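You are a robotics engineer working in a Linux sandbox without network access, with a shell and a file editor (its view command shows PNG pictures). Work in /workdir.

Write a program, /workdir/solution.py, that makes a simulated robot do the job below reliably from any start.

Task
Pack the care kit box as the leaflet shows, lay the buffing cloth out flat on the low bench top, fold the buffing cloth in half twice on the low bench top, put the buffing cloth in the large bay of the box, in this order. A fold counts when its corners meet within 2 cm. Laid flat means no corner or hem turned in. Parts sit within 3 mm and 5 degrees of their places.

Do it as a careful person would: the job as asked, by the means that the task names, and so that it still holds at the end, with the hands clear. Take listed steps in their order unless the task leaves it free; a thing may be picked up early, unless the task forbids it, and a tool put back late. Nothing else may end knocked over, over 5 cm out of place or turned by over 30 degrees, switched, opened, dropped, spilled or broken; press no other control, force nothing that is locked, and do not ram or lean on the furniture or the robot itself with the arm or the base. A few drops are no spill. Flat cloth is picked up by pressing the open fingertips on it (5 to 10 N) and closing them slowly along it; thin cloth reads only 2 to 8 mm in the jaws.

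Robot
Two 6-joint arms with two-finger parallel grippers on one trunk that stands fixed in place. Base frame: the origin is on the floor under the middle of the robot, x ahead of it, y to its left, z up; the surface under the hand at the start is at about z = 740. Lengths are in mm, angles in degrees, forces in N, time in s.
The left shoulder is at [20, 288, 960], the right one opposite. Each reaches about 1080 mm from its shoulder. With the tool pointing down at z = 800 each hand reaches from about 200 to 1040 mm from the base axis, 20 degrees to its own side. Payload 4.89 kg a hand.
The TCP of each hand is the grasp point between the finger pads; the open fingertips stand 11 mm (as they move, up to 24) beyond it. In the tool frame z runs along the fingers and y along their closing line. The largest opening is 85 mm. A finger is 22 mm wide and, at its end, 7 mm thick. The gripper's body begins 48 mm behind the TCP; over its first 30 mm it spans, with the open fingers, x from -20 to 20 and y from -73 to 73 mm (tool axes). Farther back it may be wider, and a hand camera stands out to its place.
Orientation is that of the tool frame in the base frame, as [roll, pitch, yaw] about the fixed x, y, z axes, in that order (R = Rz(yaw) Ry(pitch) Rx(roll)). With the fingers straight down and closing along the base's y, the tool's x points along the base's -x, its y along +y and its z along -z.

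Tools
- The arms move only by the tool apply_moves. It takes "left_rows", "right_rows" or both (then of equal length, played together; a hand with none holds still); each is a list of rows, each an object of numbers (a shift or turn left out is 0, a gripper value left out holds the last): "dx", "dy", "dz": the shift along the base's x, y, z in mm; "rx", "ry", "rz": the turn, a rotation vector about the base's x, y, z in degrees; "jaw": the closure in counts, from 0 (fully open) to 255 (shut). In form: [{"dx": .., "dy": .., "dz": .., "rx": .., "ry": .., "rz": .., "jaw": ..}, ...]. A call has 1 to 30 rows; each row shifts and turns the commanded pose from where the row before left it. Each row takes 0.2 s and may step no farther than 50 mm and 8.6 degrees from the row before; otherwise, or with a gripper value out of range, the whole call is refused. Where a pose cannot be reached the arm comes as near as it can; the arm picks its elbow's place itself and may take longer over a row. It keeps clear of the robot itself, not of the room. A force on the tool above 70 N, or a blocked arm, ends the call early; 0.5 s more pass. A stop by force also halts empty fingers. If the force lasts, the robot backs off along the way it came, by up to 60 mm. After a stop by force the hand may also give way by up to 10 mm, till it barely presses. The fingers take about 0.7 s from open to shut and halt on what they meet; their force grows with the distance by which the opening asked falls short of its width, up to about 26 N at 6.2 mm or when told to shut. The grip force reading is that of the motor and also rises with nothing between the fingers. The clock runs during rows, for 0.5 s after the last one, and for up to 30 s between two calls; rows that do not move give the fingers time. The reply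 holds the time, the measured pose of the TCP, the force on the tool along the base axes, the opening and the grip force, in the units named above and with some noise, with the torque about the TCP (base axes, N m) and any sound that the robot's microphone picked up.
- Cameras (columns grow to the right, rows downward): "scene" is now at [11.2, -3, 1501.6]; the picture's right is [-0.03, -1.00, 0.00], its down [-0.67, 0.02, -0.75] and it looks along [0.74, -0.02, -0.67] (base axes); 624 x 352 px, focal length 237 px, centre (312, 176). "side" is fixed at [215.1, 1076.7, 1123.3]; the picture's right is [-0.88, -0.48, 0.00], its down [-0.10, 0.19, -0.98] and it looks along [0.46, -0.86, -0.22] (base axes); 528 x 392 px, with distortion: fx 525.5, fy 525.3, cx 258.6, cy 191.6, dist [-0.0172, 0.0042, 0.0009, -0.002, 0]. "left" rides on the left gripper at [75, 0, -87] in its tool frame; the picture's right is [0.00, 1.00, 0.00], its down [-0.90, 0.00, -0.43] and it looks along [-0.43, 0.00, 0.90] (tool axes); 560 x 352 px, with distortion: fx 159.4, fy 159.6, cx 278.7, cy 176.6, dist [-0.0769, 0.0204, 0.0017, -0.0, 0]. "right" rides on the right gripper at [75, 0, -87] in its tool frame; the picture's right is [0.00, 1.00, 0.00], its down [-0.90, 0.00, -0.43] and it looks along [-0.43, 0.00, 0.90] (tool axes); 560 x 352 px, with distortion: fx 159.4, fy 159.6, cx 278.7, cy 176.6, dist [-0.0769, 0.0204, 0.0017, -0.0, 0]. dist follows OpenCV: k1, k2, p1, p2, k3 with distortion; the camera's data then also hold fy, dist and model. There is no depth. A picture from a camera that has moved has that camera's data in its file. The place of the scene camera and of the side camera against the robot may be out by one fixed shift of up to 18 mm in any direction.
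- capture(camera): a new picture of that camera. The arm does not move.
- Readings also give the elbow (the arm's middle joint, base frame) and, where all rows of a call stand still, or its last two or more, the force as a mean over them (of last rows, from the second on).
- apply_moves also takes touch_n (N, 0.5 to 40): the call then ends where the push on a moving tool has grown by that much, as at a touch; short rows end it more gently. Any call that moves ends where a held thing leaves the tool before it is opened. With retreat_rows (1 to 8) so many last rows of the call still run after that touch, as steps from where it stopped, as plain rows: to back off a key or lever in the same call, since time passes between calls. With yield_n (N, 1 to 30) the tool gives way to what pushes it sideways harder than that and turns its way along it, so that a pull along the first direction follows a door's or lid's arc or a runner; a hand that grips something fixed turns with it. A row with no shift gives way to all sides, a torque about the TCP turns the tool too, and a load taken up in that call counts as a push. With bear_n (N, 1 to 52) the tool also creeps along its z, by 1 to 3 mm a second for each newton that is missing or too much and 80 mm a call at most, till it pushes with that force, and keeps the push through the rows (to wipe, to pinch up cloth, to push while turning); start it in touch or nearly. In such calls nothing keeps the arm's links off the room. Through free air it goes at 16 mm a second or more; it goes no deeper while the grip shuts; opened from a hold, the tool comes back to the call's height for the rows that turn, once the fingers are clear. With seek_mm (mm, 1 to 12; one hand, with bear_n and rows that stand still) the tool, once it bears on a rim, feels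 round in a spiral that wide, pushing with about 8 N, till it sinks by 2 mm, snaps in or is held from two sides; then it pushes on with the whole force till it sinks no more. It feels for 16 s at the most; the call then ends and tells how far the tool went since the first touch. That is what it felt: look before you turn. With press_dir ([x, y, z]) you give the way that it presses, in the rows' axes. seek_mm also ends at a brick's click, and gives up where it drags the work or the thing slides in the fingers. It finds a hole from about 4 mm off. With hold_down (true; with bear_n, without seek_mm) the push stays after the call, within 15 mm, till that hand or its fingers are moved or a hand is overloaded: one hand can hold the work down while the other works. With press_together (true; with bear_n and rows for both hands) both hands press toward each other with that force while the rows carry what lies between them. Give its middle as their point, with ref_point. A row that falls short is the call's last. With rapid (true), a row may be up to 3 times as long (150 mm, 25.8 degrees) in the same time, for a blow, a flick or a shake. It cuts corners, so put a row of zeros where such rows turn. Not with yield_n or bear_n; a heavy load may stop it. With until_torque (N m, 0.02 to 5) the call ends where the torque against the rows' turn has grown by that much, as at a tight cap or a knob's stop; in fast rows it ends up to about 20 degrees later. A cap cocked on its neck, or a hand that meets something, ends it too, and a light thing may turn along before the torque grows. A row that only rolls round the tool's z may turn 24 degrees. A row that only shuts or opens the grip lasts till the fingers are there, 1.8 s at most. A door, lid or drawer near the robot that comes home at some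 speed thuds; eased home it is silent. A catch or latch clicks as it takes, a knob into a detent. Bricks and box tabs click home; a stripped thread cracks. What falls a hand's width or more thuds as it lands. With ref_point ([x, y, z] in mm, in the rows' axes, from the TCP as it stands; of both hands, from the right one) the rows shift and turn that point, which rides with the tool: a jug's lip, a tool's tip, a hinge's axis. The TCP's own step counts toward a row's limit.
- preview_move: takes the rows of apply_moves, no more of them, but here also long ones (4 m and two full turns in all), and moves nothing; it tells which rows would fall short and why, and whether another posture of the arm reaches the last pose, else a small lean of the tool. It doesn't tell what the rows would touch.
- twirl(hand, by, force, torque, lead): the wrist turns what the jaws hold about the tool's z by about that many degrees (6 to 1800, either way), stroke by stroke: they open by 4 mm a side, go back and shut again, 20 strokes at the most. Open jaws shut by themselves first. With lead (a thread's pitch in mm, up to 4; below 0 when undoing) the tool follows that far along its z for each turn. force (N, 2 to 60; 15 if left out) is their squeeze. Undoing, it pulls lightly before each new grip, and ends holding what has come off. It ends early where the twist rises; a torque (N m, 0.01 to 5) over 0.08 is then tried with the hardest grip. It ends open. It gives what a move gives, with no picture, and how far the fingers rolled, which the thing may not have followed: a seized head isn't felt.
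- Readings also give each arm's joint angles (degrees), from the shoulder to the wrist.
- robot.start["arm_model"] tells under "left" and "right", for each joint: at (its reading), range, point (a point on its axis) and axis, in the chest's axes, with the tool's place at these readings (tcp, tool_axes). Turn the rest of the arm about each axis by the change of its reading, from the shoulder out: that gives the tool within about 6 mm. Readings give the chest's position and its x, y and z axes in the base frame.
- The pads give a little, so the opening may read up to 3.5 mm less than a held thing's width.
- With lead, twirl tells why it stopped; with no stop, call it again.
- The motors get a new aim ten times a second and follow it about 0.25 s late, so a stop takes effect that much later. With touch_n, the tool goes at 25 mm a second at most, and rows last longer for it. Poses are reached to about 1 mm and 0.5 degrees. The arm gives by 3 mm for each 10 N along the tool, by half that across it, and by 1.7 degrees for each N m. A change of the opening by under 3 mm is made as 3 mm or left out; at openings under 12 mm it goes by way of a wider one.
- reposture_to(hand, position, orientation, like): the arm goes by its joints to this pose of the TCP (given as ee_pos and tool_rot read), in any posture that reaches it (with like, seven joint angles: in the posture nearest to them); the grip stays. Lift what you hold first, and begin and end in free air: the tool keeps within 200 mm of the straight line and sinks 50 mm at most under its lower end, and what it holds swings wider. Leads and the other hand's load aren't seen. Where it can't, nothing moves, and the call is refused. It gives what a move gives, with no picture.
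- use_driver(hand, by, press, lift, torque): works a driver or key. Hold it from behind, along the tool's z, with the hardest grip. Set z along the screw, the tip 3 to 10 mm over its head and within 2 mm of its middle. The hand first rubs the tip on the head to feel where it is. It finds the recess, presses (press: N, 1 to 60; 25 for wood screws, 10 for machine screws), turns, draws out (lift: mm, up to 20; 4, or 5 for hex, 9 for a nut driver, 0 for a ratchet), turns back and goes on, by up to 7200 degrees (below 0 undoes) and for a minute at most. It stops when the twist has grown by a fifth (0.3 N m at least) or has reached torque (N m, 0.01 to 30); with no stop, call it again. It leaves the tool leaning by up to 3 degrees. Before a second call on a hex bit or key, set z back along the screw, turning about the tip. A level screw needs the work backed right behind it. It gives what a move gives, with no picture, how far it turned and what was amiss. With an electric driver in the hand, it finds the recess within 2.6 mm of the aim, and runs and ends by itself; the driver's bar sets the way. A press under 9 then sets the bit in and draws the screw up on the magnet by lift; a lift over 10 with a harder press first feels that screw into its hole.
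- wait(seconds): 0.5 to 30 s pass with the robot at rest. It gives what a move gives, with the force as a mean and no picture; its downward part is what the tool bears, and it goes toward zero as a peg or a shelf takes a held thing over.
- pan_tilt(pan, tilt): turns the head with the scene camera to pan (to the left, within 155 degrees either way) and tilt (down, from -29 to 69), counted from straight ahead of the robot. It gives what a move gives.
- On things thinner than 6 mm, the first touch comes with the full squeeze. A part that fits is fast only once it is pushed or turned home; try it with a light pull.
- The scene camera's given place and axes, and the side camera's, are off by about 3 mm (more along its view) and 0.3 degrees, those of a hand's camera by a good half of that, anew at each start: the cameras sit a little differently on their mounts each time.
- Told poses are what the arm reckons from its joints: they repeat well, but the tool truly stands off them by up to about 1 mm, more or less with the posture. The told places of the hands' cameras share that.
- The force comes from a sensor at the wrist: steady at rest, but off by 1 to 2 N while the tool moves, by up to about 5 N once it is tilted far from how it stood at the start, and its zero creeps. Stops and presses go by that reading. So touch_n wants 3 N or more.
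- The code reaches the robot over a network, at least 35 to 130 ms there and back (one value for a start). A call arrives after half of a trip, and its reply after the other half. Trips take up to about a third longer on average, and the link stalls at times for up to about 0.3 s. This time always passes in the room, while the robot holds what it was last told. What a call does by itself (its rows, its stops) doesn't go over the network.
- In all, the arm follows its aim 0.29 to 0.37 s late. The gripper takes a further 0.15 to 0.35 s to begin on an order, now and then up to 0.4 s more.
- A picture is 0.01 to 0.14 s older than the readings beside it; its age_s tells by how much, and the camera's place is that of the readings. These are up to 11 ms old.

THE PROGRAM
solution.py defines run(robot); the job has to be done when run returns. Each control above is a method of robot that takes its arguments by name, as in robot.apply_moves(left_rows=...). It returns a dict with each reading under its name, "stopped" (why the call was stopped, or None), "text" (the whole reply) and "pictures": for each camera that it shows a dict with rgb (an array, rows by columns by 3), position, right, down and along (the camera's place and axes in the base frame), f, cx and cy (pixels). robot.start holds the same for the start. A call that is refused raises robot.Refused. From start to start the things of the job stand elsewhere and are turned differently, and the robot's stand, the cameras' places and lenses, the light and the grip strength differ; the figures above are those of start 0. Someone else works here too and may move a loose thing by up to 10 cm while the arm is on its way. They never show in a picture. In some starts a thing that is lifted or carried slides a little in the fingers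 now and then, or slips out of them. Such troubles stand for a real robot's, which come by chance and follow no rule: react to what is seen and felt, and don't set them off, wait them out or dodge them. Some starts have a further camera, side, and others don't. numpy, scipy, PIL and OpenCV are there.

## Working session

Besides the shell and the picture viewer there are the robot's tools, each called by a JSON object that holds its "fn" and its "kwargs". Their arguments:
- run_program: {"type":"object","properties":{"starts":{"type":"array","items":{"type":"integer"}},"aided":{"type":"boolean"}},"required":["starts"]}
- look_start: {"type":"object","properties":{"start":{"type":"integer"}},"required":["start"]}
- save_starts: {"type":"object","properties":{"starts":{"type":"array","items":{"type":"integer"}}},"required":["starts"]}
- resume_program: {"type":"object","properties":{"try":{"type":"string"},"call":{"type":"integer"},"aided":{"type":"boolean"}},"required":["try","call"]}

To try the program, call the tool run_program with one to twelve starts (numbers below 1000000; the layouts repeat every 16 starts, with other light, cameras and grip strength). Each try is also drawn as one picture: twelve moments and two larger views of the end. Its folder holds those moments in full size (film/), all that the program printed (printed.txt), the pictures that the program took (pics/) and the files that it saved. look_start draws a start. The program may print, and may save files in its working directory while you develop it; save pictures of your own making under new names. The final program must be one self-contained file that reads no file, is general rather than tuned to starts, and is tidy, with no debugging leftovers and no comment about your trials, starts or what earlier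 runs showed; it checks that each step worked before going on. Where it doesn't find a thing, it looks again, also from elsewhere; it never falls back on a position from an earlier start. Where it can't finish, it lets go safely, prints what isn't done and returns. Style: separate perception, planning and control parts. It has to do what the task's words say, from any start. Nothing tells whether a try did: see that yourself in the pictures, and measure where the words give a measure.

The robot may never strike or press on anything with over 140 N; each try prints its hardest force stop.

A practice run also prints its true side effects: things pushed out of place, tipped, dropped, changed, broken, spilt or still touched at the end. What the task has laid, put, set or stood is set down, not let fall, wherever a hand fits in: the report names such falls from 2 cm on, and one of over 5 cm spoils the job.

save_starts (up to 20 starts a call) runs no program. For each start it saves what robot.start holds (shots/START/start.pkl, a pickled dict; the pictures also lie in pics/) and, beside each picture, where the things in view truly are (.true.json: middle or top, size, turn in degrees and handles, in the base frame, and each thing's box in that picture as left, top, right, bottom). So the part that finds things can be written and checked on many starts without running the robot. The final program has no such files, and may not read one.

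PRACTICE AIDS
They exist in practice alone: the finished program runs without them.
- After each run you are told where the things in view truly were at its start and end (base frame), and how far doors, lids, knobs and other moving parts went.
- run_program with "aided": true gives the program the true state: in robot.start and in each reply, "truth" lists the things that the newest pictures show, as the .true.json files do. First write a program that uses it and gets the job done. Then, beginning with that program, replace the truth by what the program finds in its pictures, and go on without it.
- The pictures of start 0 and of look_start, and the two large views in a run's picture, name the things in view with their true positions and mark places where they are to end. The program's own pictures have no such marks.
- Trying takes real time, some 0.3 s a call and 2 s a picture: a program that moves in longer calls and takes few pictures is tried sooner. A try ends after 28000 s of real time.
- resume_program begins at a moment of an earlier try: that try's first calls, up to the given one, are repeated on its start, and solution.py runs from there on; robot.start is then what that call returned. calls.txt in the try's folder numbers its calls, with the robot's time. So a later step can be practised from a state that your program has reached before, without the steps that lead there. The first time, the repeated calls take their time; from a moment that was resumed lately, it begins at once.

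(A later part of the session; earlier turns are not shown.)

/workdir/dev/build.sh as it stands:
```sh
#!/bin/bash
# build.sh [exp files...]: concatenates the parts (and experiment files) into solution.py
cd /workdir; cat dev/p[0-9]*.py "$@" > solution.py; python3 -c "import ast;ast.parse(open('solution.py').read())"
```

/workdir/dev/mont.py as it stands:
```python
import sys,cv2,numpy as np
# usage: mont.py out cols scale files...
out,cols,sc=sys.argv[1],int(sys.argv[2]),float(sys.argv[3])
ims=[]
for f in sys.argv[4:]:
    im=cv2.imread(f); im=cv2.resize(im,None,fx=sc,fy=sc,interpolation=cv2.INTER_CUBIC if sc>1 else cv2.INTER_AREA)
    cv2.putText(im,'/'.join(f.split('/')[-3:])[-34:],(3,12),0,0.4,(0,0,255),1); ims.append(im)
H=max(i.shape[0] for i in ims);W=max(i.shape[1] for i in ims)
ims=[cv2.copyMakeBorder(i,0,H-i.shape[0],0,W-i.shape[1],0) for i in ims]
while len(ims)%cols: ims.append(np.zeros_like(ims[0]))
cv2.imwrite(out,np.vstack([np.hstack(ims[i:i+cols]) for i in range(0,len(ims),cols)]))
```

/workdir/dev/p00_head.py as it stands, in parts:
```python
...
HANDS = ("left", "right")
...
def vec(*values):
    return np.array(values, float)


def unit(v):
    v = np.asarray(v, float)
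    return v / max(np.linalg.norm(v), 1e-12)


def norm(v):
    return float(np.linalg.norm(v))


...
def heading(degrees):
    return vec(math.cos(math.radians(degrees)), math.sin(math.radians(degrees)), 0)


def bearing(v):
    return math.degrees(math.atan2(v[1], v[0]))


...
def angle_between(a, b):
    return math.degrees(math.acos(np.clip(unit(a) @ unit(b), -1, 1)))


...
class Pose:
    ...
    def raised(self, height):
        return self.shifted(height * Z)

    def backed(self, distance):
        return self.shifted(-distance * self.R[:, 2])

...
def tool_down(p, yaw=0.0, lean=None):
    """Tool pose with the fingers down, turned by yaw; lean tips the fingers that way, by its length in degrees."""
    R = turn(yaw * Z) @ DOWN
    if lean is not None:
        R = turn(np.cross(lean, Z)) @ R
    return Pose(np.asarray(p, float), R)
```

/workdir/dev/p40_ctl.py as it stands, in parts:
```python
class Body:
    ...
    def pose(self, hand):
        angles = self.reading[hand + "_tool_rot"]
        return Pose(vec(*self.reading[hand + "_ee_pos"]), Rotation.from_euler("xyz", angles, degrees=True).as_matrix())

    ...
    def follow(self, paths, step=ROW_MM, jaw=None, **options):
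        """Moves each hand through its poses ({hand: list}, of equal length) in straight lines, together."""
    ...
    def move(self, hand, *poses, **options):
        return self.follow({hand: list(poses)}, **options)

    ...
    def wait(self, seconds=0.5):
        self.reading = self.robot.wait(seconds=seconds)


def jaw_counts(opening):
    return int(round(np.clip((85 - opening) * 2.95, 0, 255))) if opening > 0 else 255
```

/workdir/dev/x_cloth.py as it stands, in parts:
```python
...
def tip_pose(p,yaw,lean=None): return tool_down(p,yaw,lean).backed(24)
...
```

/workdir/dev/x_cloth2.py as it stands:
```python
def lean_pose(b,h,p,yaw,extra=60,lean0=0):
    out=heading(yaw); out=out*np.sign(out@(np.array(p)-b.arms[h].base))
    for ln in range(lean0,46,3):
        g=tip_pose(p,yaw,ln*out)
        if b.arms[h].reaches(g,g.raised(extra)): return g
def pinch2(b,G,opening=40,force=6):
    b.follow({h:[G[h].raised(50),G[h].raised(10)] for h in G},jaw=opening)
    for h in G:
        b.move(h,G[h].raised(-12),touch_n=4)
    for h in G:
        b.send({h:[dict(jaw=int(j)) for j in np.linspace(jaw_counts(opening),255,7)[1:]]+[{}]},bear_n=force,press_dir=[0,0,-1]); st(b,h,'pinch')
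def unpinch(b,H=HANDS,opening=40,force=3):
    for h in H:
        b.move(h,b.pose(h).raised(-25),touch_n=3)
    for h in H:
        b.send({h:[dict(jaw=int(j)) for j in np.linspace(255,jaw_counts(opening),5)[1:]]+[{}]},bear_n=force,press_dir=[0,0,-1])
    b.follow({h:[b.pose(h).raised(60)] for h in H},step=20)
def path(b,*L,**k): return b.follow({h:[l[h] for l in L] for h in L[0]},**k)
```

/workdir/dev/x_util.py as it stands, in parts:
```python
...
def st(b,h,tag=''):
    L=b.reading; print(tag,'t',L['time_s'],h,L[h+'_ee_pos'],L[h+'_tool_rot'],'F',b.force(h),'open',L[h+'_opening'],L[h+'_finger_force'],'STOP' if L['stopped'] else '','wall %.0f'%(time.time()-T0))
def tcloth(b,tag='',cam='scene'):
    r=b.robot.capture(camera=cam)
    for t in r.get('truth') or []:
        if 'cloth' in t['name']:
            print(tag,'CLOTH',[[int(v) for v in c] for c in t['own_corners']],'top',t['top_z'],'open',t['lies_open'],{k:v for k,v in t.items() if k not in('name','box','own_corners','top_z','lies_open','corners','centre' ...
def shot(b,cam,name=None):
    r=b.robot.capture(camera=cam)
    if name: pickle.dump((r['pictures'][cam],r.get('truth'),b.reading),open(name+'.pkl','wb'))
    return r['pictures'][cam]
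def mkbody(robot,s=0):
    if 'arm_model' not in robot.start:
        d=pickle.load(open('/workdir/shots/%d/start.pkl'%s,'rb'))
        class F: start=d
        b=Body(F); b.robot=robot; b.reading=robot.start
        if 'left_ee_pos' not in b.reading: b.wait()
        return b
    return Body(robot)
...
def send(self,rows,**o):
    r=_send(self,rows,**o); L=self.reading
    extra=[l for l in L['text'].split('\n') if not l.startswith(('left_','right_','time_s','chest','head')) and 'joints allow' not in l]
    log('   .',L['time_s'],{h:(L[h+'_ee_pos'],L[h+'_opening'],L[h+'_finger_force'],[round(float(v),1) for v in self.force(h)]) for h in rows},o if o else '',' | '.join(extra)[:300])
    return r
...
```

View /workdir/pics/b.png

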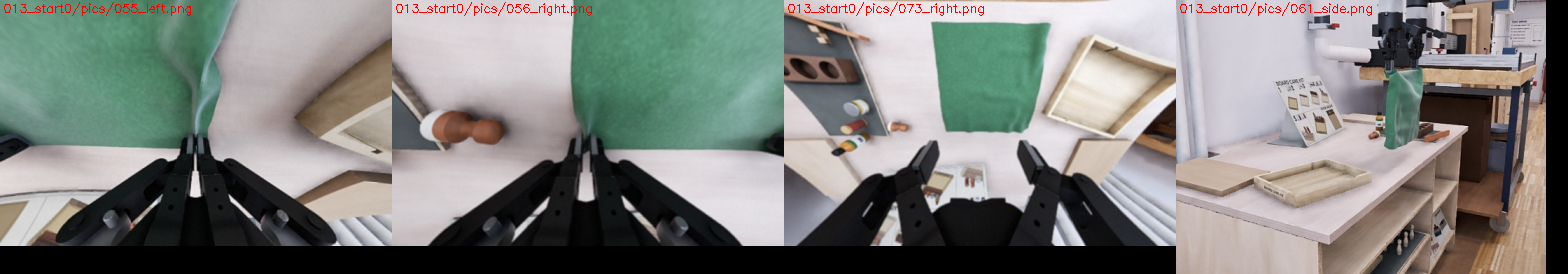

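```bash
cd /workdir; cat >> dev/x_cloth2.py <<'EOF'
def pinch_pair(b,G,inward,opening=40,force=6):
    b.follow({h:[G[h].raised(50),G[h].raised(10)] for h in G},jaw=opening)
    for h in G: b.move(h,G[h].raised(-12),touch_n=4)
    n=6
    b.send({h:[dict(jaw=int(j),dx=inward[h][0]/n,dy=inward[h][1]/n) for j in np.linspace(jaw_counts(opening),255,n+1)[1:]]+[{}] for h in G},bear_n=force,press_dir=[0,0,-1])
    for h in G: st(b,h,'pinch')
def fold_report(c,pairs): print('GAPS',[round(norm(c[i]-c[j])) for i,j in pairs])
EOF
cat > dev/e8.py <<'EOF'
def run(robot):
    b=mkbody(robot)
    c=tcloth(b); e=unit(c[1]-c[2]); n=np.cross(e,Z); yaw=bearing(n)
    b.move('right',tool_down([800,-300,900]))
    P={'left':c[1]-25*e-6*n,'right':c[2]+25*e-6*n}
    pinch_pair(b,{h:lean_pose(b,h,P[h],yaw) for h in P},{'left':-12*e,'right':12*e})
    S={h:b.pose(h).backed(-24).p for h in P}; l0={h:angle_between(b.pose(h).R[:,2],-Z) for h in P}
    w=norm(S['left']-S['right'])/2; m0=(S['left']+S['right'])/2
    e1=unit(c[0]-c[3]); m1=(c[0]+c[3])/2+vec(8,0,12)
    L=[]
    for s in np.linspace(0,1,11)[1:]:
        m=m0+(m1-m0)*(1-np.cos(np.pi*s))/2+Z*85*np.sin(np.pi*s); ee=unit(e+(e1-e)*s); yy=bearing(np.cross(ee,Z))
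        L.append({h:tip_pose(m+sg*w*ee,yy,(l0[h]+(55-l0[h])*s)*heading(yy)) for h,sg in (('left',1),('right',-1))})
    path(b,*L,step=20); st(b,'left'); st(b,'right'); c=tcloth(b); shot(b,'side'); shot(b,'left')
    b.send({h:[{'jaw':160},{},{}] for h in HANDS}); tcloth(b)
    b.follow({h:[b.pose(h).backed(60)] for h in HANDS},step=15); c=tcloth(b); fold_report(c,[(0,1),(2,3)]); shot(b,'side')
    b.follow({'left':[tool_down([600,200,950])],'right':[tool_down([780,-90,900])]},jaw=85); shot(b,'right','fold1'); b.wait()
EOF
dev/build.sh dev/x_util.py dev/x_cloth.py dev/x_cloth2.py dev/e8.py
cat > dev/last.sh <<'EOF'
#!/bin/bash
# last.sh cols scale cam:n ... -> montage of last n pictures of each cam in the newest run
cd /workdir; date; R=${RUN:-$(ls -d runs/* | tail -1)}; echo $R; tail -1 $R/calls.txt; c=$1; s=$2; shift; shift; F=""
for a in "$@"; do F="$F $(ls $R/pics/*_${a%:*}.png | tail -${a#*:})"; done; python3 dev/mont.py pics/b.png $c $s $F
EOF
chmod +x dev/last.sh
```

```text
(no output)
```

{"fn": "resume_program", "kwargs": {"try": "013_start0", "call": 59, "aided": true}}

```text
start 0: the program ran to its end; ended at 114 s after 18 calls; force stops 0; side effects: none; picture: runs/014_start0/film.png
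truly, at the start (base frame, mm): care kit box middle [812.0, 246.0, 756.0], turned 163.0 degrees; box divider middle [658.0, -471.0, 762.0], turned -105.0 degrees; well rack middle [750.0, -535.0, 767.0], turned -90.0 degrees; board oil bottle middle [959.0, -512.0, 794.0], turned 79.0 degrees; beeswax tin middle [847.0, -463.0, 769.0], turned 2.0 degrees; wax applicator middle [919.0, -368.0, 754.0], turned 153.0 degrees; sanding cork middle [904.0, -493.0, 776.0], turned -40.0 degrees; buffing cloth middle [836.0, -201.0, 757.0], its own corners [[710.0, -202.0, 743.0], [812.0, -231.0, 741.0], [938.0, -119.0, 741.0], [830.0, -276.0, 741.0]], 27% lying open; low bench top top [1010.0, -200.0, 740.0], turned -90.0 degrees; large bay of the box top [821.0, 276.0, 746.0], turned 163.0 degrees; care kit job board middle [805.0, -535.0, 750.0], turned -90.0 degrees
truly, at the end (base frame, mm): care kit box middle [812.0, 246.0, 756.0], turned 163.0 degrees; box divider middle [658.0, -471.0, 762.0], turned -105.0 degrees; well rack middle [750.0, -535.0, 767.0], turned -90.0 degrees; board oil bottle middle [959.0, -512.0, 794.0], turned 79.0 degrees; beeswax tin middle [847.0, -463.0, 769.0], turned 2.0 degrees; wax applicator middle [919.0, -368.0, 754.0], turned 153.0 degrees; sanding cork middle [904.0, -493.0, 776.0], turned -40.0 degrees; buffing cloth middle [729.0, -107.0, 747.0], its own corners [[683.0, 72.0, 741.0], [850.0, -124.0, 741.0], [657.0, -207.0, 748.0], [641.0, -220.0, 741.0]], 52% lying open; low bench top top [1010.0, -200.0, 740.0], turned -90.0 degrees; large bay of the box top [821.0, 276.0, 746.0], turned 163.0 degrees
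 CLOTH [[658, 59, 741], [930, 41, 741], [943, -221, 741], [648, -223, 741]] top 758.0 open 0.96 {}
pinch t 100.4 left [920.8, 3.9, 767.5] [179.7, 12.1, -177.1] F [0.1 1.1 5.8] open 1.3 2.1  wall 161
pinch t 100.4 right [936.0, -185.4, 764.9] [180.0, 0.4, -177.6] F [ 0.3 -1.8  5.5] open 1.9 8.9  wall 161
 t 106.1 left [644.1, 13.5, 765.0] [-179.5, 54.9, 178.5] F [ 1.7 -3.4  3.9] open 0.6 0.1  wall 182
 t 106.1 right [636.8, -175.4, 766.1] [-179.9, 55.0, 178.2] F [ 1.4 -3.4  3.7] open 1.9 9.1  wall 182
 CLOTH [[683, 72, 741], [850, -124, 740], [666, -185, 746], [641, -219, 741]] top 773.0 open 0.51 {}
 CLOTH [[683, 72, 741], [850, -124, 741], [665, -201, 743], [641, -220, 741]] top 772.0 open 0.52 {}
 CLOTH [[683, 72, 741], [850, -124, 741], [657, -207, 748], [641, -220, 741]] top 772.0 open 0.52 {}
GAPS [257, 22]
```

```bash
/workdir/dev/last.sh 2 1 side:2 left:1 right:1
```

```text
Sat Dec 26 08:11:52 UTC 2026
runs/014_start0
77 114.1 s wait
```

View /workdir/pics/b.png

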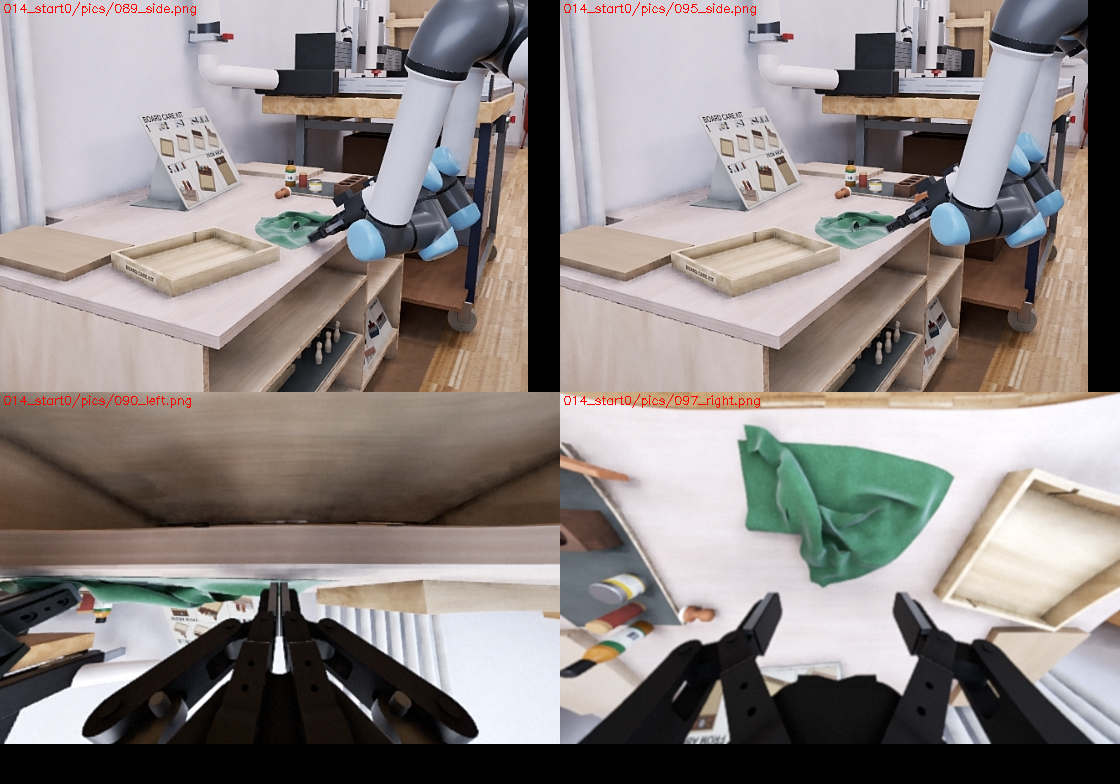

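```bash
cd /workdir; ls; ls dev; cat dev/build.sh; cat dev/p00_head.py dev/p30_kin.py dev/p40_ctl.py
```

```text
dev
pics
runs
shots
solution.py
start0
base0.py
build.sh
e1.py
e2.py
e3.py
e4.py
e5.py
e6.py
e7.py
e8.py
last.sh
mont.py
p00_head.py
p30_kin.py
p40_ctl.py
truth.py
x_cloth.py
x_cloth2.py
x_util.py
#!/bin/bash
# build.sh [exp files...]: concatenates the parts (and experiment files) into solution.py
cd /workdir; cat dev/p[0-9]*.py "$@" > solution.py; python3 -c "import ast;ast.parse(open('solution.py').read())"
"""Packs the care kit box, then spreads the buffing cloth, folds it twice and lays it in the large bay."""
import itertools
import math
from dataclasses import dataclass, field

import cv2
import numpy as np
from scipy import ndimage, optimize
from scipy.spatial.transform import Rotation

# ======================================================================================
# Geometry (mm, degrees, base frame)
# ======================================================================================
HANDS = ("left", "right")
X, Y, Z = np.eye(3)
DOWN = np.diag([-1.0, 1.0, -1.0])       # fingers straight down, camera on the robot's side


class Failed(Exception):
    """A step could not be done."""


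def vec(*values):
    return np.array(values, float)


def unit(v):
    v = np.asarray(v, float)
    return v / max(np.linalg.norm(v), 1e-12)


def norm(v):
    return float(np.linalg.norm(v))


def at_height(p, z):
    return vec(p[0], p[1], z)


def heading(degrees):
    return vec(math.cos(math.radians(degrees)), math.sin(math.radians(degrees)), 0)


def bearing(v):
    return math.degrees(math.atan2(v[1], v[0]))


def wrap(degrees, period=360.0):
    return (degrees + period / 2) % period - period / 2


def turn(rotvec):
    return cv2.Rodrigues(np.radians(np.asarray(rotvec, float)))[0]


def turn_of(matrix):
    return np.degrees(Rotation.from_matrix(matrix).as_rotvec())


def angle_between(a, b):
    return math.degrees(math.acos(np.clip(unit(a) @ unit(b), -1, 1)))


def frame_from(z, y):
    """Rotation whose z axis is z and whose y axis is as near to y as it can be."""
    z = unit(z)
    y = unit(y - (y @ z) * z)
    return np.column_stack([np.cross(y, z), y, z])


@dataclass
class Pose:
    p: np.ndarray
    R: np.ndarray

    def __matmul__(self, other):
        return Pose(self.p + self.R @ other.p, self.R @ other.R)

    def inverse(self):
        return Pose(-self.R.T @ self.p, self.R.T)

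    def to_world(self, points):
        return np.asarray(points, float) @ self.R.T + self.p

    def to_local(self, points):
        return (np.asarray(points, float) - self.p) @ self.R

    def shifted(self, shift):
        return Pose(self.p + shift, self.R)

    def raised(self, height):
        return self.shifted(height * Z)

    def backed(self, distance):
        return self.shifted(-distance * self.R[:, 2])

    def toward(self, other, share):
        return Pose(self.p + share * (other.p - self.p), turn(share * turn_of(other.R @ self.R.T)) @ self.R)


def tool_down(p, yaw=0.0, lean=None):
    """Tool pose with the fingers down, turned by yaw; lean tips the fingers that way, by its length in degrees."""
    R = turn(yaw * Z) @ DOWN
    if lean is not None:
        R = turn(np.cross(lean, Z)) @ R
    return Pose(np.asarray(p, float), R)


class Kinematics:
    """One arm's joints, from the model that the robot gives at the start."""
    ACTIVE = [0, 1, 3, 4, 5, 6]
    MARGIN = vec(5, 5, 14, 5, 5, 4)

    def __init__(self, start, hand):
        model = start["arm_model"][hand]
        chest = Pose(vec(*start["chest position"]), np.array(start["chest axes"], float).T)
        pick = lambda key: np.array(model[key], float)[self.ACTIVE]
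        self.rest, self.range = pick("at"), pick("range")
        self.points = chest.to_world(pick("point"))
        self.axes = np.array([chest.R @ unit(a) for a in pick("axis")])
        axes = Rotation.from_matrix(np.array(model["tool_axes"], float).T).as_matrix()
        self.tool = chest @ Pose(vec(*model["tcp"]), axes)
        self.base = self.points[0]

    def forward(self, joints):
        """The tool's pose, and a point on and the direction of each joint's axis."""
        link, points, axes = Pose(np.zeros(3), np.eye(3)), [], []
        for point, axis, angle in zip(self.points, self.axes, joints - self.rest):
            points.append(link.to_world(point))
            axes.append(link.R @ axis)
            R = turn(axis * angle)
            link = link @ Pose(point - R @ point, R)
        return link @ self.tool, np.array(points), np.array(axes)

    def solve(self, pose):
        """Joint angles for a tool pose, in the arm's usual posture, or None if it is out of reach."""
        joints = self.rest.copy()
        joints[0] += self.axes[0, 2] * wrap(bearing(pose.p - self.base) - bearing(self.tool.p - self.base))
        for _ in range(40):
            now, points, axes = self.forward(joints)
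            swing = np.cross(now.R[:, 2], pose.R[:, 2])
            swing = unit(swing) * math.radians(angle_between(now.R[:, 2], pose.R[:, 2]))
            error = np.r_[pose.p - now.p, 300 * swing]
            if norm(error) < 0.3:
                roll = turn_of(pose.R @ now.R.T) @ axes[5]
                joints[5] = wrap(joints[5] + roll)
                inside = (joints >= self.range[:, 0] + self.MARGIN) & (joints <= self.range[:, 1] - self.MARGIN)
                return joints if inside.all() and 15 < joints[4] < 165 else None
            across = axes[:5] - np.outer(axes[:5] @ now.R[:, 2], now.R[:, 2])
            jacobian = np.hstack([np.cross(axes[:5], now.p - points[:5]), 300 * across]).T
            step = np.degrees(np.linalg.solve(jacobian.T @ jacobian + 25 * np.eye(5), jacobian.T @ error))
            joints[:5] += step * min(1.0, 20 / max(np.abs(step).max(), 1e-9))
            joints[2] = max(joints[2], 3.0)
        return None

    def reaches(self, *poses):
        return all(self.solve(pose) is not None for pose in poses)


class Body:
    """The robot's two arms and its cameras."""
    ROW_MM, ROW_DEG, ROWS_PER_CALL = 45.0, 8.0, 29
    GIVE = vec(0.15, 0.15, 0.3)         # mm per N, along the tool's axes

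    def __init__(self, robot):
        self.robot = robot
        self.reading = robot.start
        self.arms = {hand: Kinematics(robot.start, hand) for hand in HANDS}

    def pose(self, hand):
        angles = self.reading[hand + "_tool_rot"]
        return Pose(vec(*self.reading[hand + "_ee_pos"]), Rotation.from_euler("xyz", angles, degrees=True).as_matrix())

    def aim(self, hand):
        """The commanded pose: the measured one plus what the arm gives under a load."""
        pose, force = self.pose(hand), self.force(hand)
        if norm(force) < 3:
            return pose
        return pose.shifted(-pose.R @ (self.GIVE * (pose.R.T @ force)))

    def joints(self, hand):
        return np.array(self.reading[hand + "_joint angles"], float)[Kinematics.ACTIVE]

    def force(self, hand):
        return vec(*self.reading.get(hand + "_mean force", self.reading[hand + "_ft_force"]))

    def opening(self, hand):
        return self.reading[hand + "_opening"]

    def squeeze(self, hand):
        return self.reading[hand + "_finger_force"]

    def send(self, rows, **options):
        """Plays rows ({hand: list}); returns why it stopped early, or None."""
        self.reading = self.robot.apply_moves(**{hand + "_rows": r for hand, r in rows.items()}, **options)
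        return self.reading["stopped"]

    def follow(self, paths, step=ROW_MM, jaw=None, **options):
        """Moves each hand through its poses ({hand: list}, of equal length) in straight lines, together."""
        rows = {hand: [] for hand in paths}
        now = {hand: self.aim(hand) for hand in paths}
        for goals in zip(*paths.values()):
            legs = {hand: np.r_[goal.p - now[hand].p, turn_of(goal.R @ now[hand].R.T)] for hand, goal in zip(paths, goals)}
            count = max(math.ceil(max(norm(leg[:3]) / step, norm(leg[3:]) / self.ROW_DEG, 1e-6)) for leg in legs.values())
            for hand, leg in legs.items():
                row = dict(zip(("dx", "dy", "dz", "rx", "ry", "rz"), map(float, leg / count)))
                rows[hand] += [dict(row) for _ in range(count)]
            now = dict(zip(paths, goals))
        for hand in rows:
            if jaw is not None:
                rows[hand][0]["jaw"] = jaw_counts(jaw)
            rows[hand].append({})
        total = len(next(iter(rows.values())))
        for first in range(0, total, self.ROWS_PER_CALL):
            stopped = self.send({hand: r[first:first + self.ROWS_PER_CALL] for hand, r in rows.items()}, **options)
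            if stopped:
                return stopped
        return None

    def move(self, hand, *poses, **options):
        return self.follow({hand: list(poses)}, **options)

    def sweep(self, hand, goal, start=None):
        """Poses on the straight line to a goal that turn the wrist the way its joints allow."""
        arm = self.arms[hand]
        first = self.joints(hand) if start is None else arm.solve(start)
        start = start or self.pose(hand)
        last = arm.solve(goal)
        if first is None or last is None:
            return [goal]
        count = math.ceil(abs(last[5] - first[5]) / 40 + 1e-6)
        shares = np.arange(1, count) / count
        return [Pose(start.p + s * (goal.p - start.p), arm.forward(first + s * (last - first))[0].R) for s in shares] + [goal]

    def set_jaw(self, hand, opening):
        return self.send({hand: [{"jaw": jaw_counts(opening)}, {}, {}]})

    def wait(self, seconds=0.5):
        self.reading = self.robot.wait(seconds=seconds)


def jaw_counts(opening):
    return int(round(np.clip((85 - opening) * 2.95, 0, 255))) if opening > 0 else 255
```

```bash
cd /workdir; cat dev/x_util.py dev/x_cloth.py dev/x_cloth2.py dev/e7.py dev/e8.py dev/last.sh dev/mont.py
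```

```text
import time, pickle
T0=time.time()
def st(b,h,tag=''):
    L=b.reading; print(tag,'t',L['time_s'],h,L[h+'_ee_pos'],L[h+'_tool_rot'],'F',b.force(h),'open',L[h+'_opening'],L[h+'_finger_force'],'STOP' if L['stopped'] else '','wall %.0f'%(time.time()-T0))
def tcloth(b,tag='',cam='scene'):
    r=b.robot.capture(camera=cam)
    for t in r.get('truth') or []:
        if 'cloth' in t['name']:
            print(tag,'CLOTH',[[int(v) for v in c] for c in t['own_corners']],'top',t['top_z'],'open',t['lies_open'],{k:v for k,v in t.items() if k not in('name','box','own_corners','top_z','lies_open','corners','centre')}); return np.array(t['own_corners'])
def shot(b,cam,name=None):
    r=b.robot.capture(camera=cam)
    if name: pickle.dump((r['pictures'][cam],r.get('truth'),b.reading),open(name+'.pkl','wb'))
    return r['pictures'][cam]
def mkbody(robot,s=0):
    if 'arm_model' not in robot.start:
        d=pickle.load(open('/workdir/shots/%d/start.pkl'%s,'rb'))
        class F: start=d
        b=Body(F); b.robot=robot; b.reading=robot.start
        if 'left_ee_pos' not in b.reading: b.wait()
        return b
    return Body(robot)
def pinch(b,h,pose,opening=30,n=2,force=6):
    # pose: tool pose with p at fingertip contact point on the table
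    tip=pose.backed(22)
    b.move(h,*b.sweep(h,tip.raised(60)),jaw=opening)
    b.move(h,tip.raised(12))
    b.move(h,tip.raised(-15),touch_n=4); st(b,h,'touch')
    j0=jaw_counts(opening)
    b.send({h:[dict(jaw=int(j)) for j in np.linspace(j0,255,n+1)[1:]]+[{}]},bear_n=force,press_dir=[0,0,-1]); st(b,h,'pinch')
LOG=open('log.txt','w')
def log(*a): print(*a,file=LOG,flush=True)
_send=Body.send
def send(self,rows,**o):
    r=_send(self,rows,**o); L=self.reading
    extra=[l for l in L['text'].split('\n') if not l.startswith(('left_','right_','time_s','chest','head')) and 'joints allow' not in l]
    log('   .',L['time_s'],{h:(L[h+'_ee_pos'],L[h+'_opening'],L[h+'_finger_force'],[round(float(v),1) for v in self.force(h)]) for h in rows},o if o else '',' | '.join(extra)[:300])
    return r
Body.send=send
ZB=740.
def tip_pose(p,yaw,lean=None): return tool_down(p,yaw,lean).backed(24)
def things(robot):
    T={t['name']:t for t in robot.start['truth']}
    return T
def reach_pose(b,h,p,yaw,extra=60):
    out=unit((np.array(p)-b.arms[h].base)*vec(1,1,0))
    for ln in (0,5,10,15,20,25,30,35):
        g=tip_pose(p,yaw,ln*out)
        if b.arms[h].reaches(g,g.backed(extra)): return g
def move_box(b,B,goal):
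    h='left'
    ws=[Pose(vec(*p),turn(a*Z)@DOWN) for p,a in (([100,0,20],90),([-100,0,20],90),([0,131,20],0),([0,-131,20],0),([100,0,20],-90),([-100,0,20],-90),([0,131,20],180),([0,-131,20],180))]
    y0=bearing(B.R[:,0]); dy=wrap(bearing(goal.R[:,0])-y0)
    mid=vec(790,270,756)
    path=[B,Pose(mid,B.R)]+[Pose(mid,turn((y0+dy*s)*Z)) for s in (.2,.4,.6,.8,1)]+[goal]
    for w in ws:
        q=[b.arms[h].solve(P@w) for P in path]
        if all(x is not None for x in q) and np.abs(np.diff([x[5] for x in q])).max()<100: break
    else: print('no box grip'); return
    g=B@w
    b.move(h,*b.sweep(h,g.backed(50)),jaw=35); b.move(h,g,step=20); b.set_jaw(h,0)
    b.move(h,*[P@w for P in path[1:]],step=25); b.set_jaw(h,35); b.move(h,b.pose(h).raised(100))
def cpinch(b,h,c,d,opening=40,inset=30,yaw=None,force=6):
    y=bearing(-d) if yaw is None else yaw
    p=at_height(c-inset*d,ZB+1)
    if yaw is None and abs(wrap(y))>100: y=wrap(y+180)
    g=reach_pose(b,h,p,y)
    b.move(h,*b.sweep(h,g.backed(60)),g.raised(10),jaw=opening)
    b.move(h,g.raised(-12),touch_n=4)
    b.send({h:[dict(jaw=int(j)) for j in np.linspace(jaw_counts(opening),255,7)[1:]]+[{}]},bear_n=force,press_dir=[0,0,-1]); st(b,h,'pinch')
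    return y
def lean_pose(b,h,p,yaw,extra=60,lean0=0):
    out=heading(yaw); out=out*np.sign(out@(np.array(p)-b.arms[h].base))
    for ln in range(lean0,46,3):
        g=tip_pose(p,yaw,ln*out)
        if b.arms[h].reaches(g,g.raised(extra)): return g
def pinch2(b,G,opening=40,force=6):
    b.follow({h:[G[h].raised(50),G[h].raised(10)] for h in G},jaw=opening)
    for h in G:
        b.move(h,G[h].raised(-12),touch_n=4)
    for h in G:
        b.send({h:[dict(jaw=int(j)) for j in np.linspace(jaw_counts(opening),255,7)[1:]]+[{}]},bear_n=force,press_dir=[0,0,-1]); st(b,h,'pinch')
def unpinch(b,H=HANDS,opening=40,force=3):
    for h in H:
        b.move(h,b.pose(h).raised(-25),touch_n=3)
    for h in H:
        b.send({h:[dict(jaw=int(j)) for j in np.linspace(255,jaw_counts(opening),5)[1:]]+[{}]},bear_n=force,press_dir=[0,0,-1])
    b.follow({h:[b.pose(h).raised(60)] for h in H},step=20)
def path(b,*L,**k): return b.follow({h:[l[h] for l in L] for h in L[0]},**k)
def pinch_pair(b,G,inward,opening=40,force=6):
    b.follow({h:[G[h].raised(50),G[h].raised(10)] for h in G},jaw=opening)
    for h in G: b.move(h,G[h].raised(-12),touch_n=4)
    n=6
    b.send({h:[dict(jaw=int(j),dx=inward[h][0]/n,dy=inward[h][1]/n) for j in np.linspace(jaw_counts(opening),255,n+1)[1:]]+[{}] for h in G},bear_n=force,press_dir=[0,0,-1])
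    for h in G: st(b,h,'pinch')
def fold_report(c,pairs): print('GAPS',[round(norm(c[i]-c[j])) for i,j in pairs])
def run(robot):
    b=mkbody(robot)
    c=tcloth(b); e=unit(c[1]-c[2]); n=np.cross(e,Z); yaw=bearing(n)
    b.move('right',tool_down([800,-300,900]))
    pinch2(b,{'left':lean_pose(b,'left',c[1]-26*e-12*n,yaw),'right':lean_pose(b,'right',c[2]+26*e-12*n,yaw)})
    shot(b,'left'); shot(b,'right')
    def both(x,z,w,yc=-90): return {'left':lean_pose(b,'left',[x,yc+w,z],0,5),'right':lean_pose(b,'right',[x,yc-w,z],0,5)}
    path(b,both(900,790,112,-130),both(790,1000,112),both(680,1060,112),step=30); tcloth(b)
    path(b,both(680,1060,140),touch_n=3,step=4); st(b,'left'); st(b,'right'); tcloth(b); shot(b,'side')
    w=(b.pose('left').p[1]-b.pose('right').p[1])/2-2; print('w',w)
    path(b,both(640,1005,w),both(905,770,w),both(925,752,w),step=20); tcloth(b)
    unpinch(b); tcloth(b)
    b.follow({'left':[tool_down([600,200,950])],'right':[tool_down([830,-110,980])]},jaw=85); shot(b,'right','flat'); b.wait()
def run(robot):
    b=mkbody(robot)
    c=tcloth(b); e=unit(c[1]-c[2]); n=np.cross(e,Z); yaw=bearing(n)
    b.move('right',tool_down([800,-300,900]))
    P={'left':c[1]-25*e-6*n,'right':c[2]+25*e-6*n}
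    pinch_pair(b,{h:lean_pose(b,h,P[h],yaw) for h in P},{'left':-12*e,'right':12*e})
    S={h:b.pose(h).backed(-24).p for h in P}; l0={h:angle_between(b.pose(h).R[:,2],-Z) for h in P}
    w=norm(S['left']-S['right'])/2; m0=(S['left']+S['right'])/2
    e1=unit(c[0]-c[3]); m1=(c[0]+c[3])/2+vec(8,0,12)
    L=[]
    for s in np.linspace(0,1,11)[1:]:
        m=m0+(m1-m0)*(1-np.cos(np.pi*s))/2+Z*85*np.sin(np.pi*s); ee=unit(e+(e1-e)*s); yy=bearing(np.cross(ee,Z))
        L.append({h:tip_pose(m+sg*w*ee,yy,(l0[h]+(55-l0[h])*s)*heading(yy)) for h,sg in (('left',1),('right',-1))})
    path(b,*L,step=20); st(b,'left'); st(b,'right'); c=tcloth(b); shot(b,'side'); shot(b,'left')
    b.send({h:[{'jaw':160},{},{}] for h in HANDS}); tcloth(b)
    b.follow({h:[b.pose(h).backed(60)] for h in HANDS},step=15); c=tcloth(b); fold_report(c,[(0,1),(2,3)]); shot(b,'side')
    b.follow({'left':[tool_down([600,200,950])],'right':[tool_down([780,-90,900])]},jaw=85); shot(b,'right','fold1'); b.wait()
#!/bin/bash
# last.sh cols scale cam:n ... -> montage of last n pictures of each cam in the newest run
cd /workdir; date; R=${RUN:-$(ls -d runs/* | tail -1)}; echo $R; tail -1 $R/calls.txt; c=$1; s=$2; shift; shift; F=""
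for a in "$@"; do F="$F $(ls $R/pics/*_${a%:*}.png | tail -${a#*:})"; done; python3 dev/mont.py pics/b.png $c $s $F
import sys,cv2,numpy as np
# usage: mont.py out cols scale files...
out,cols,sc=sys.argv[1],int(sys.argv[2]),float(sys.argv[3])
ims=[]
for f in sys.argv[4:]:
    im=cv2.imread(f); im=cv2.resize(im,None,fx=sc,fy=sc,interpolation=cv2.INTER_CUBIC if sc>1 else cv2.INTER_AREA)
    cv2.putText(im,'/'.join(f.split('/')[-3:])[-34:],(3,12),0,0.4,(0,0,255),1); ims.append(im)
H=max(i.shape[0] for i in ims);W=max(i.shape[1] for i in ims)
ims=[cv2.copyMakeBorder(i,0,H-i.shape[0],0,W-i.shape[1],0) for i in ims]
while len(ims)%cols: ims.append(np.zeros_like(ims[0]))
cv2.imwrite(out,np.vstack([np.hstack(ims[i:i+cols]) for i in range(0,len(ims),cols)]))
```

View /workdir/start0/pics/000_scene.png

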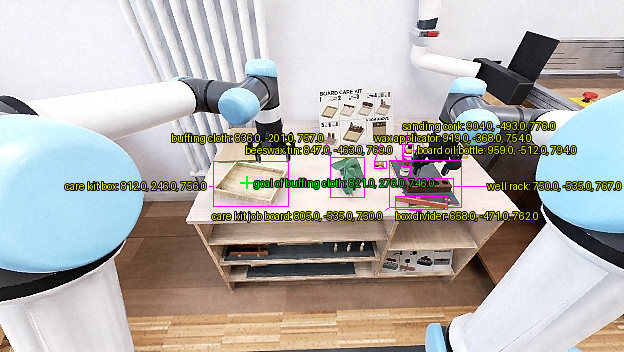

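```bash
cd /workdir; ls runs; cat runs/014_start0/log.txt | cut -c1-330 | tail -30; python3 - <<'E'
import json
for t in json.load(open('start0/pics/000_scene.true.json')) if True else []:
    print(t)
E
```

```text
002_start0
003_start0
004_start0
005_start0
006_start0
007_start0
008_start1
008_start10
008_start11
008_start2
008_start3
008_start4
008_start5
008_start8
009_start13
010_start0
011_start0
011_start12
011_start14
011_start2
012_start0
013_start0
014_start0
   . 92.4 {'right': ([799.8, -299.7, 900.1], 85.1, 0.0, [-0.4, 0.2, 0.4])}  
   . 95.3 {'left': ([919.9, 15.8, 774.5], 40.3, 0.0, [0.4, -0.6, 1.1]), 'right': ([936.0, -196.4, 775.0], 40.6, 0.0, [-0.2, 0.3, 0.1])}  
   . 96.7 {'left': ([919.9, 15.8, 765.5], 40.6, 0.5, [0.0, -0.6, 1.9])} {'touch_n': 4} stopped in row 1 (left hand): the force on the tool changed by as much as was asked; the commanded pose now lies on the row's line, as far along as the tool got
   . 98.2 {'right': ([935.9, -196.4, 763.2], 41.3, 0.2, [0.2, 0.2, 1.6])} {'touch_n': 4} stopped in row 1 (right hand): the force on the tool changed by as much as was asked; the commanded pose now lies on the row's line, as far along as the tool got
   . 100.4 {'left': ([920.8, 3.9, 767.5], 1.3, 2.1, [0.1, 1.1, 5.8]), 'right': ([936.0, -185.4, 764.9], 1.9, 8.9, [0.3, -1.8, 5.5])} {'bear_n': 6, 'press_dir': [0, 0, -1]} 
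   . 106.1 {'left': ([644.1, 13.5, 765.0], 0.6, 0.1, [1.7, -3.4, 3.9]), 'right': ([636.8, -175.4, 766.1], 1.9, 9.1, [1.4, -3.4, 3.7])}  
   . 108.3 {'left': ([644.1, 13.5, 765.1], 31.7, 0.1, [1.5, -3.2, 4.0]), 'right': ([637.2, -175.1, 764.7], 32.0, 0.1, [0.4, -3.3, 1.4])}  
   . 110.3 {'left': ([595.4, 14.8, 799.8], 31.7, 0.1, [1.4, -3.1, 3.0]), 'right': ([588.7, -173.7, 799.3], 32.0, 0.0, [1.0, -3.7, 0.1])}  
   . 112.9 {'left': ([600.2, 199.9, 950.9], 85.1, 0.0, [0.3, -0.4, 0.2]), 'right': ([780.1, -90.3, 900.5], 85.1, 0.1, [0.1, -0.3, 0.5])}  Traceback (most recent call last):
  File "<stdin>", line 2, in <module>
FileNotFoundError: [Errno 2] No such file or directory: 'start0/pics/000_scene.true.json'
```

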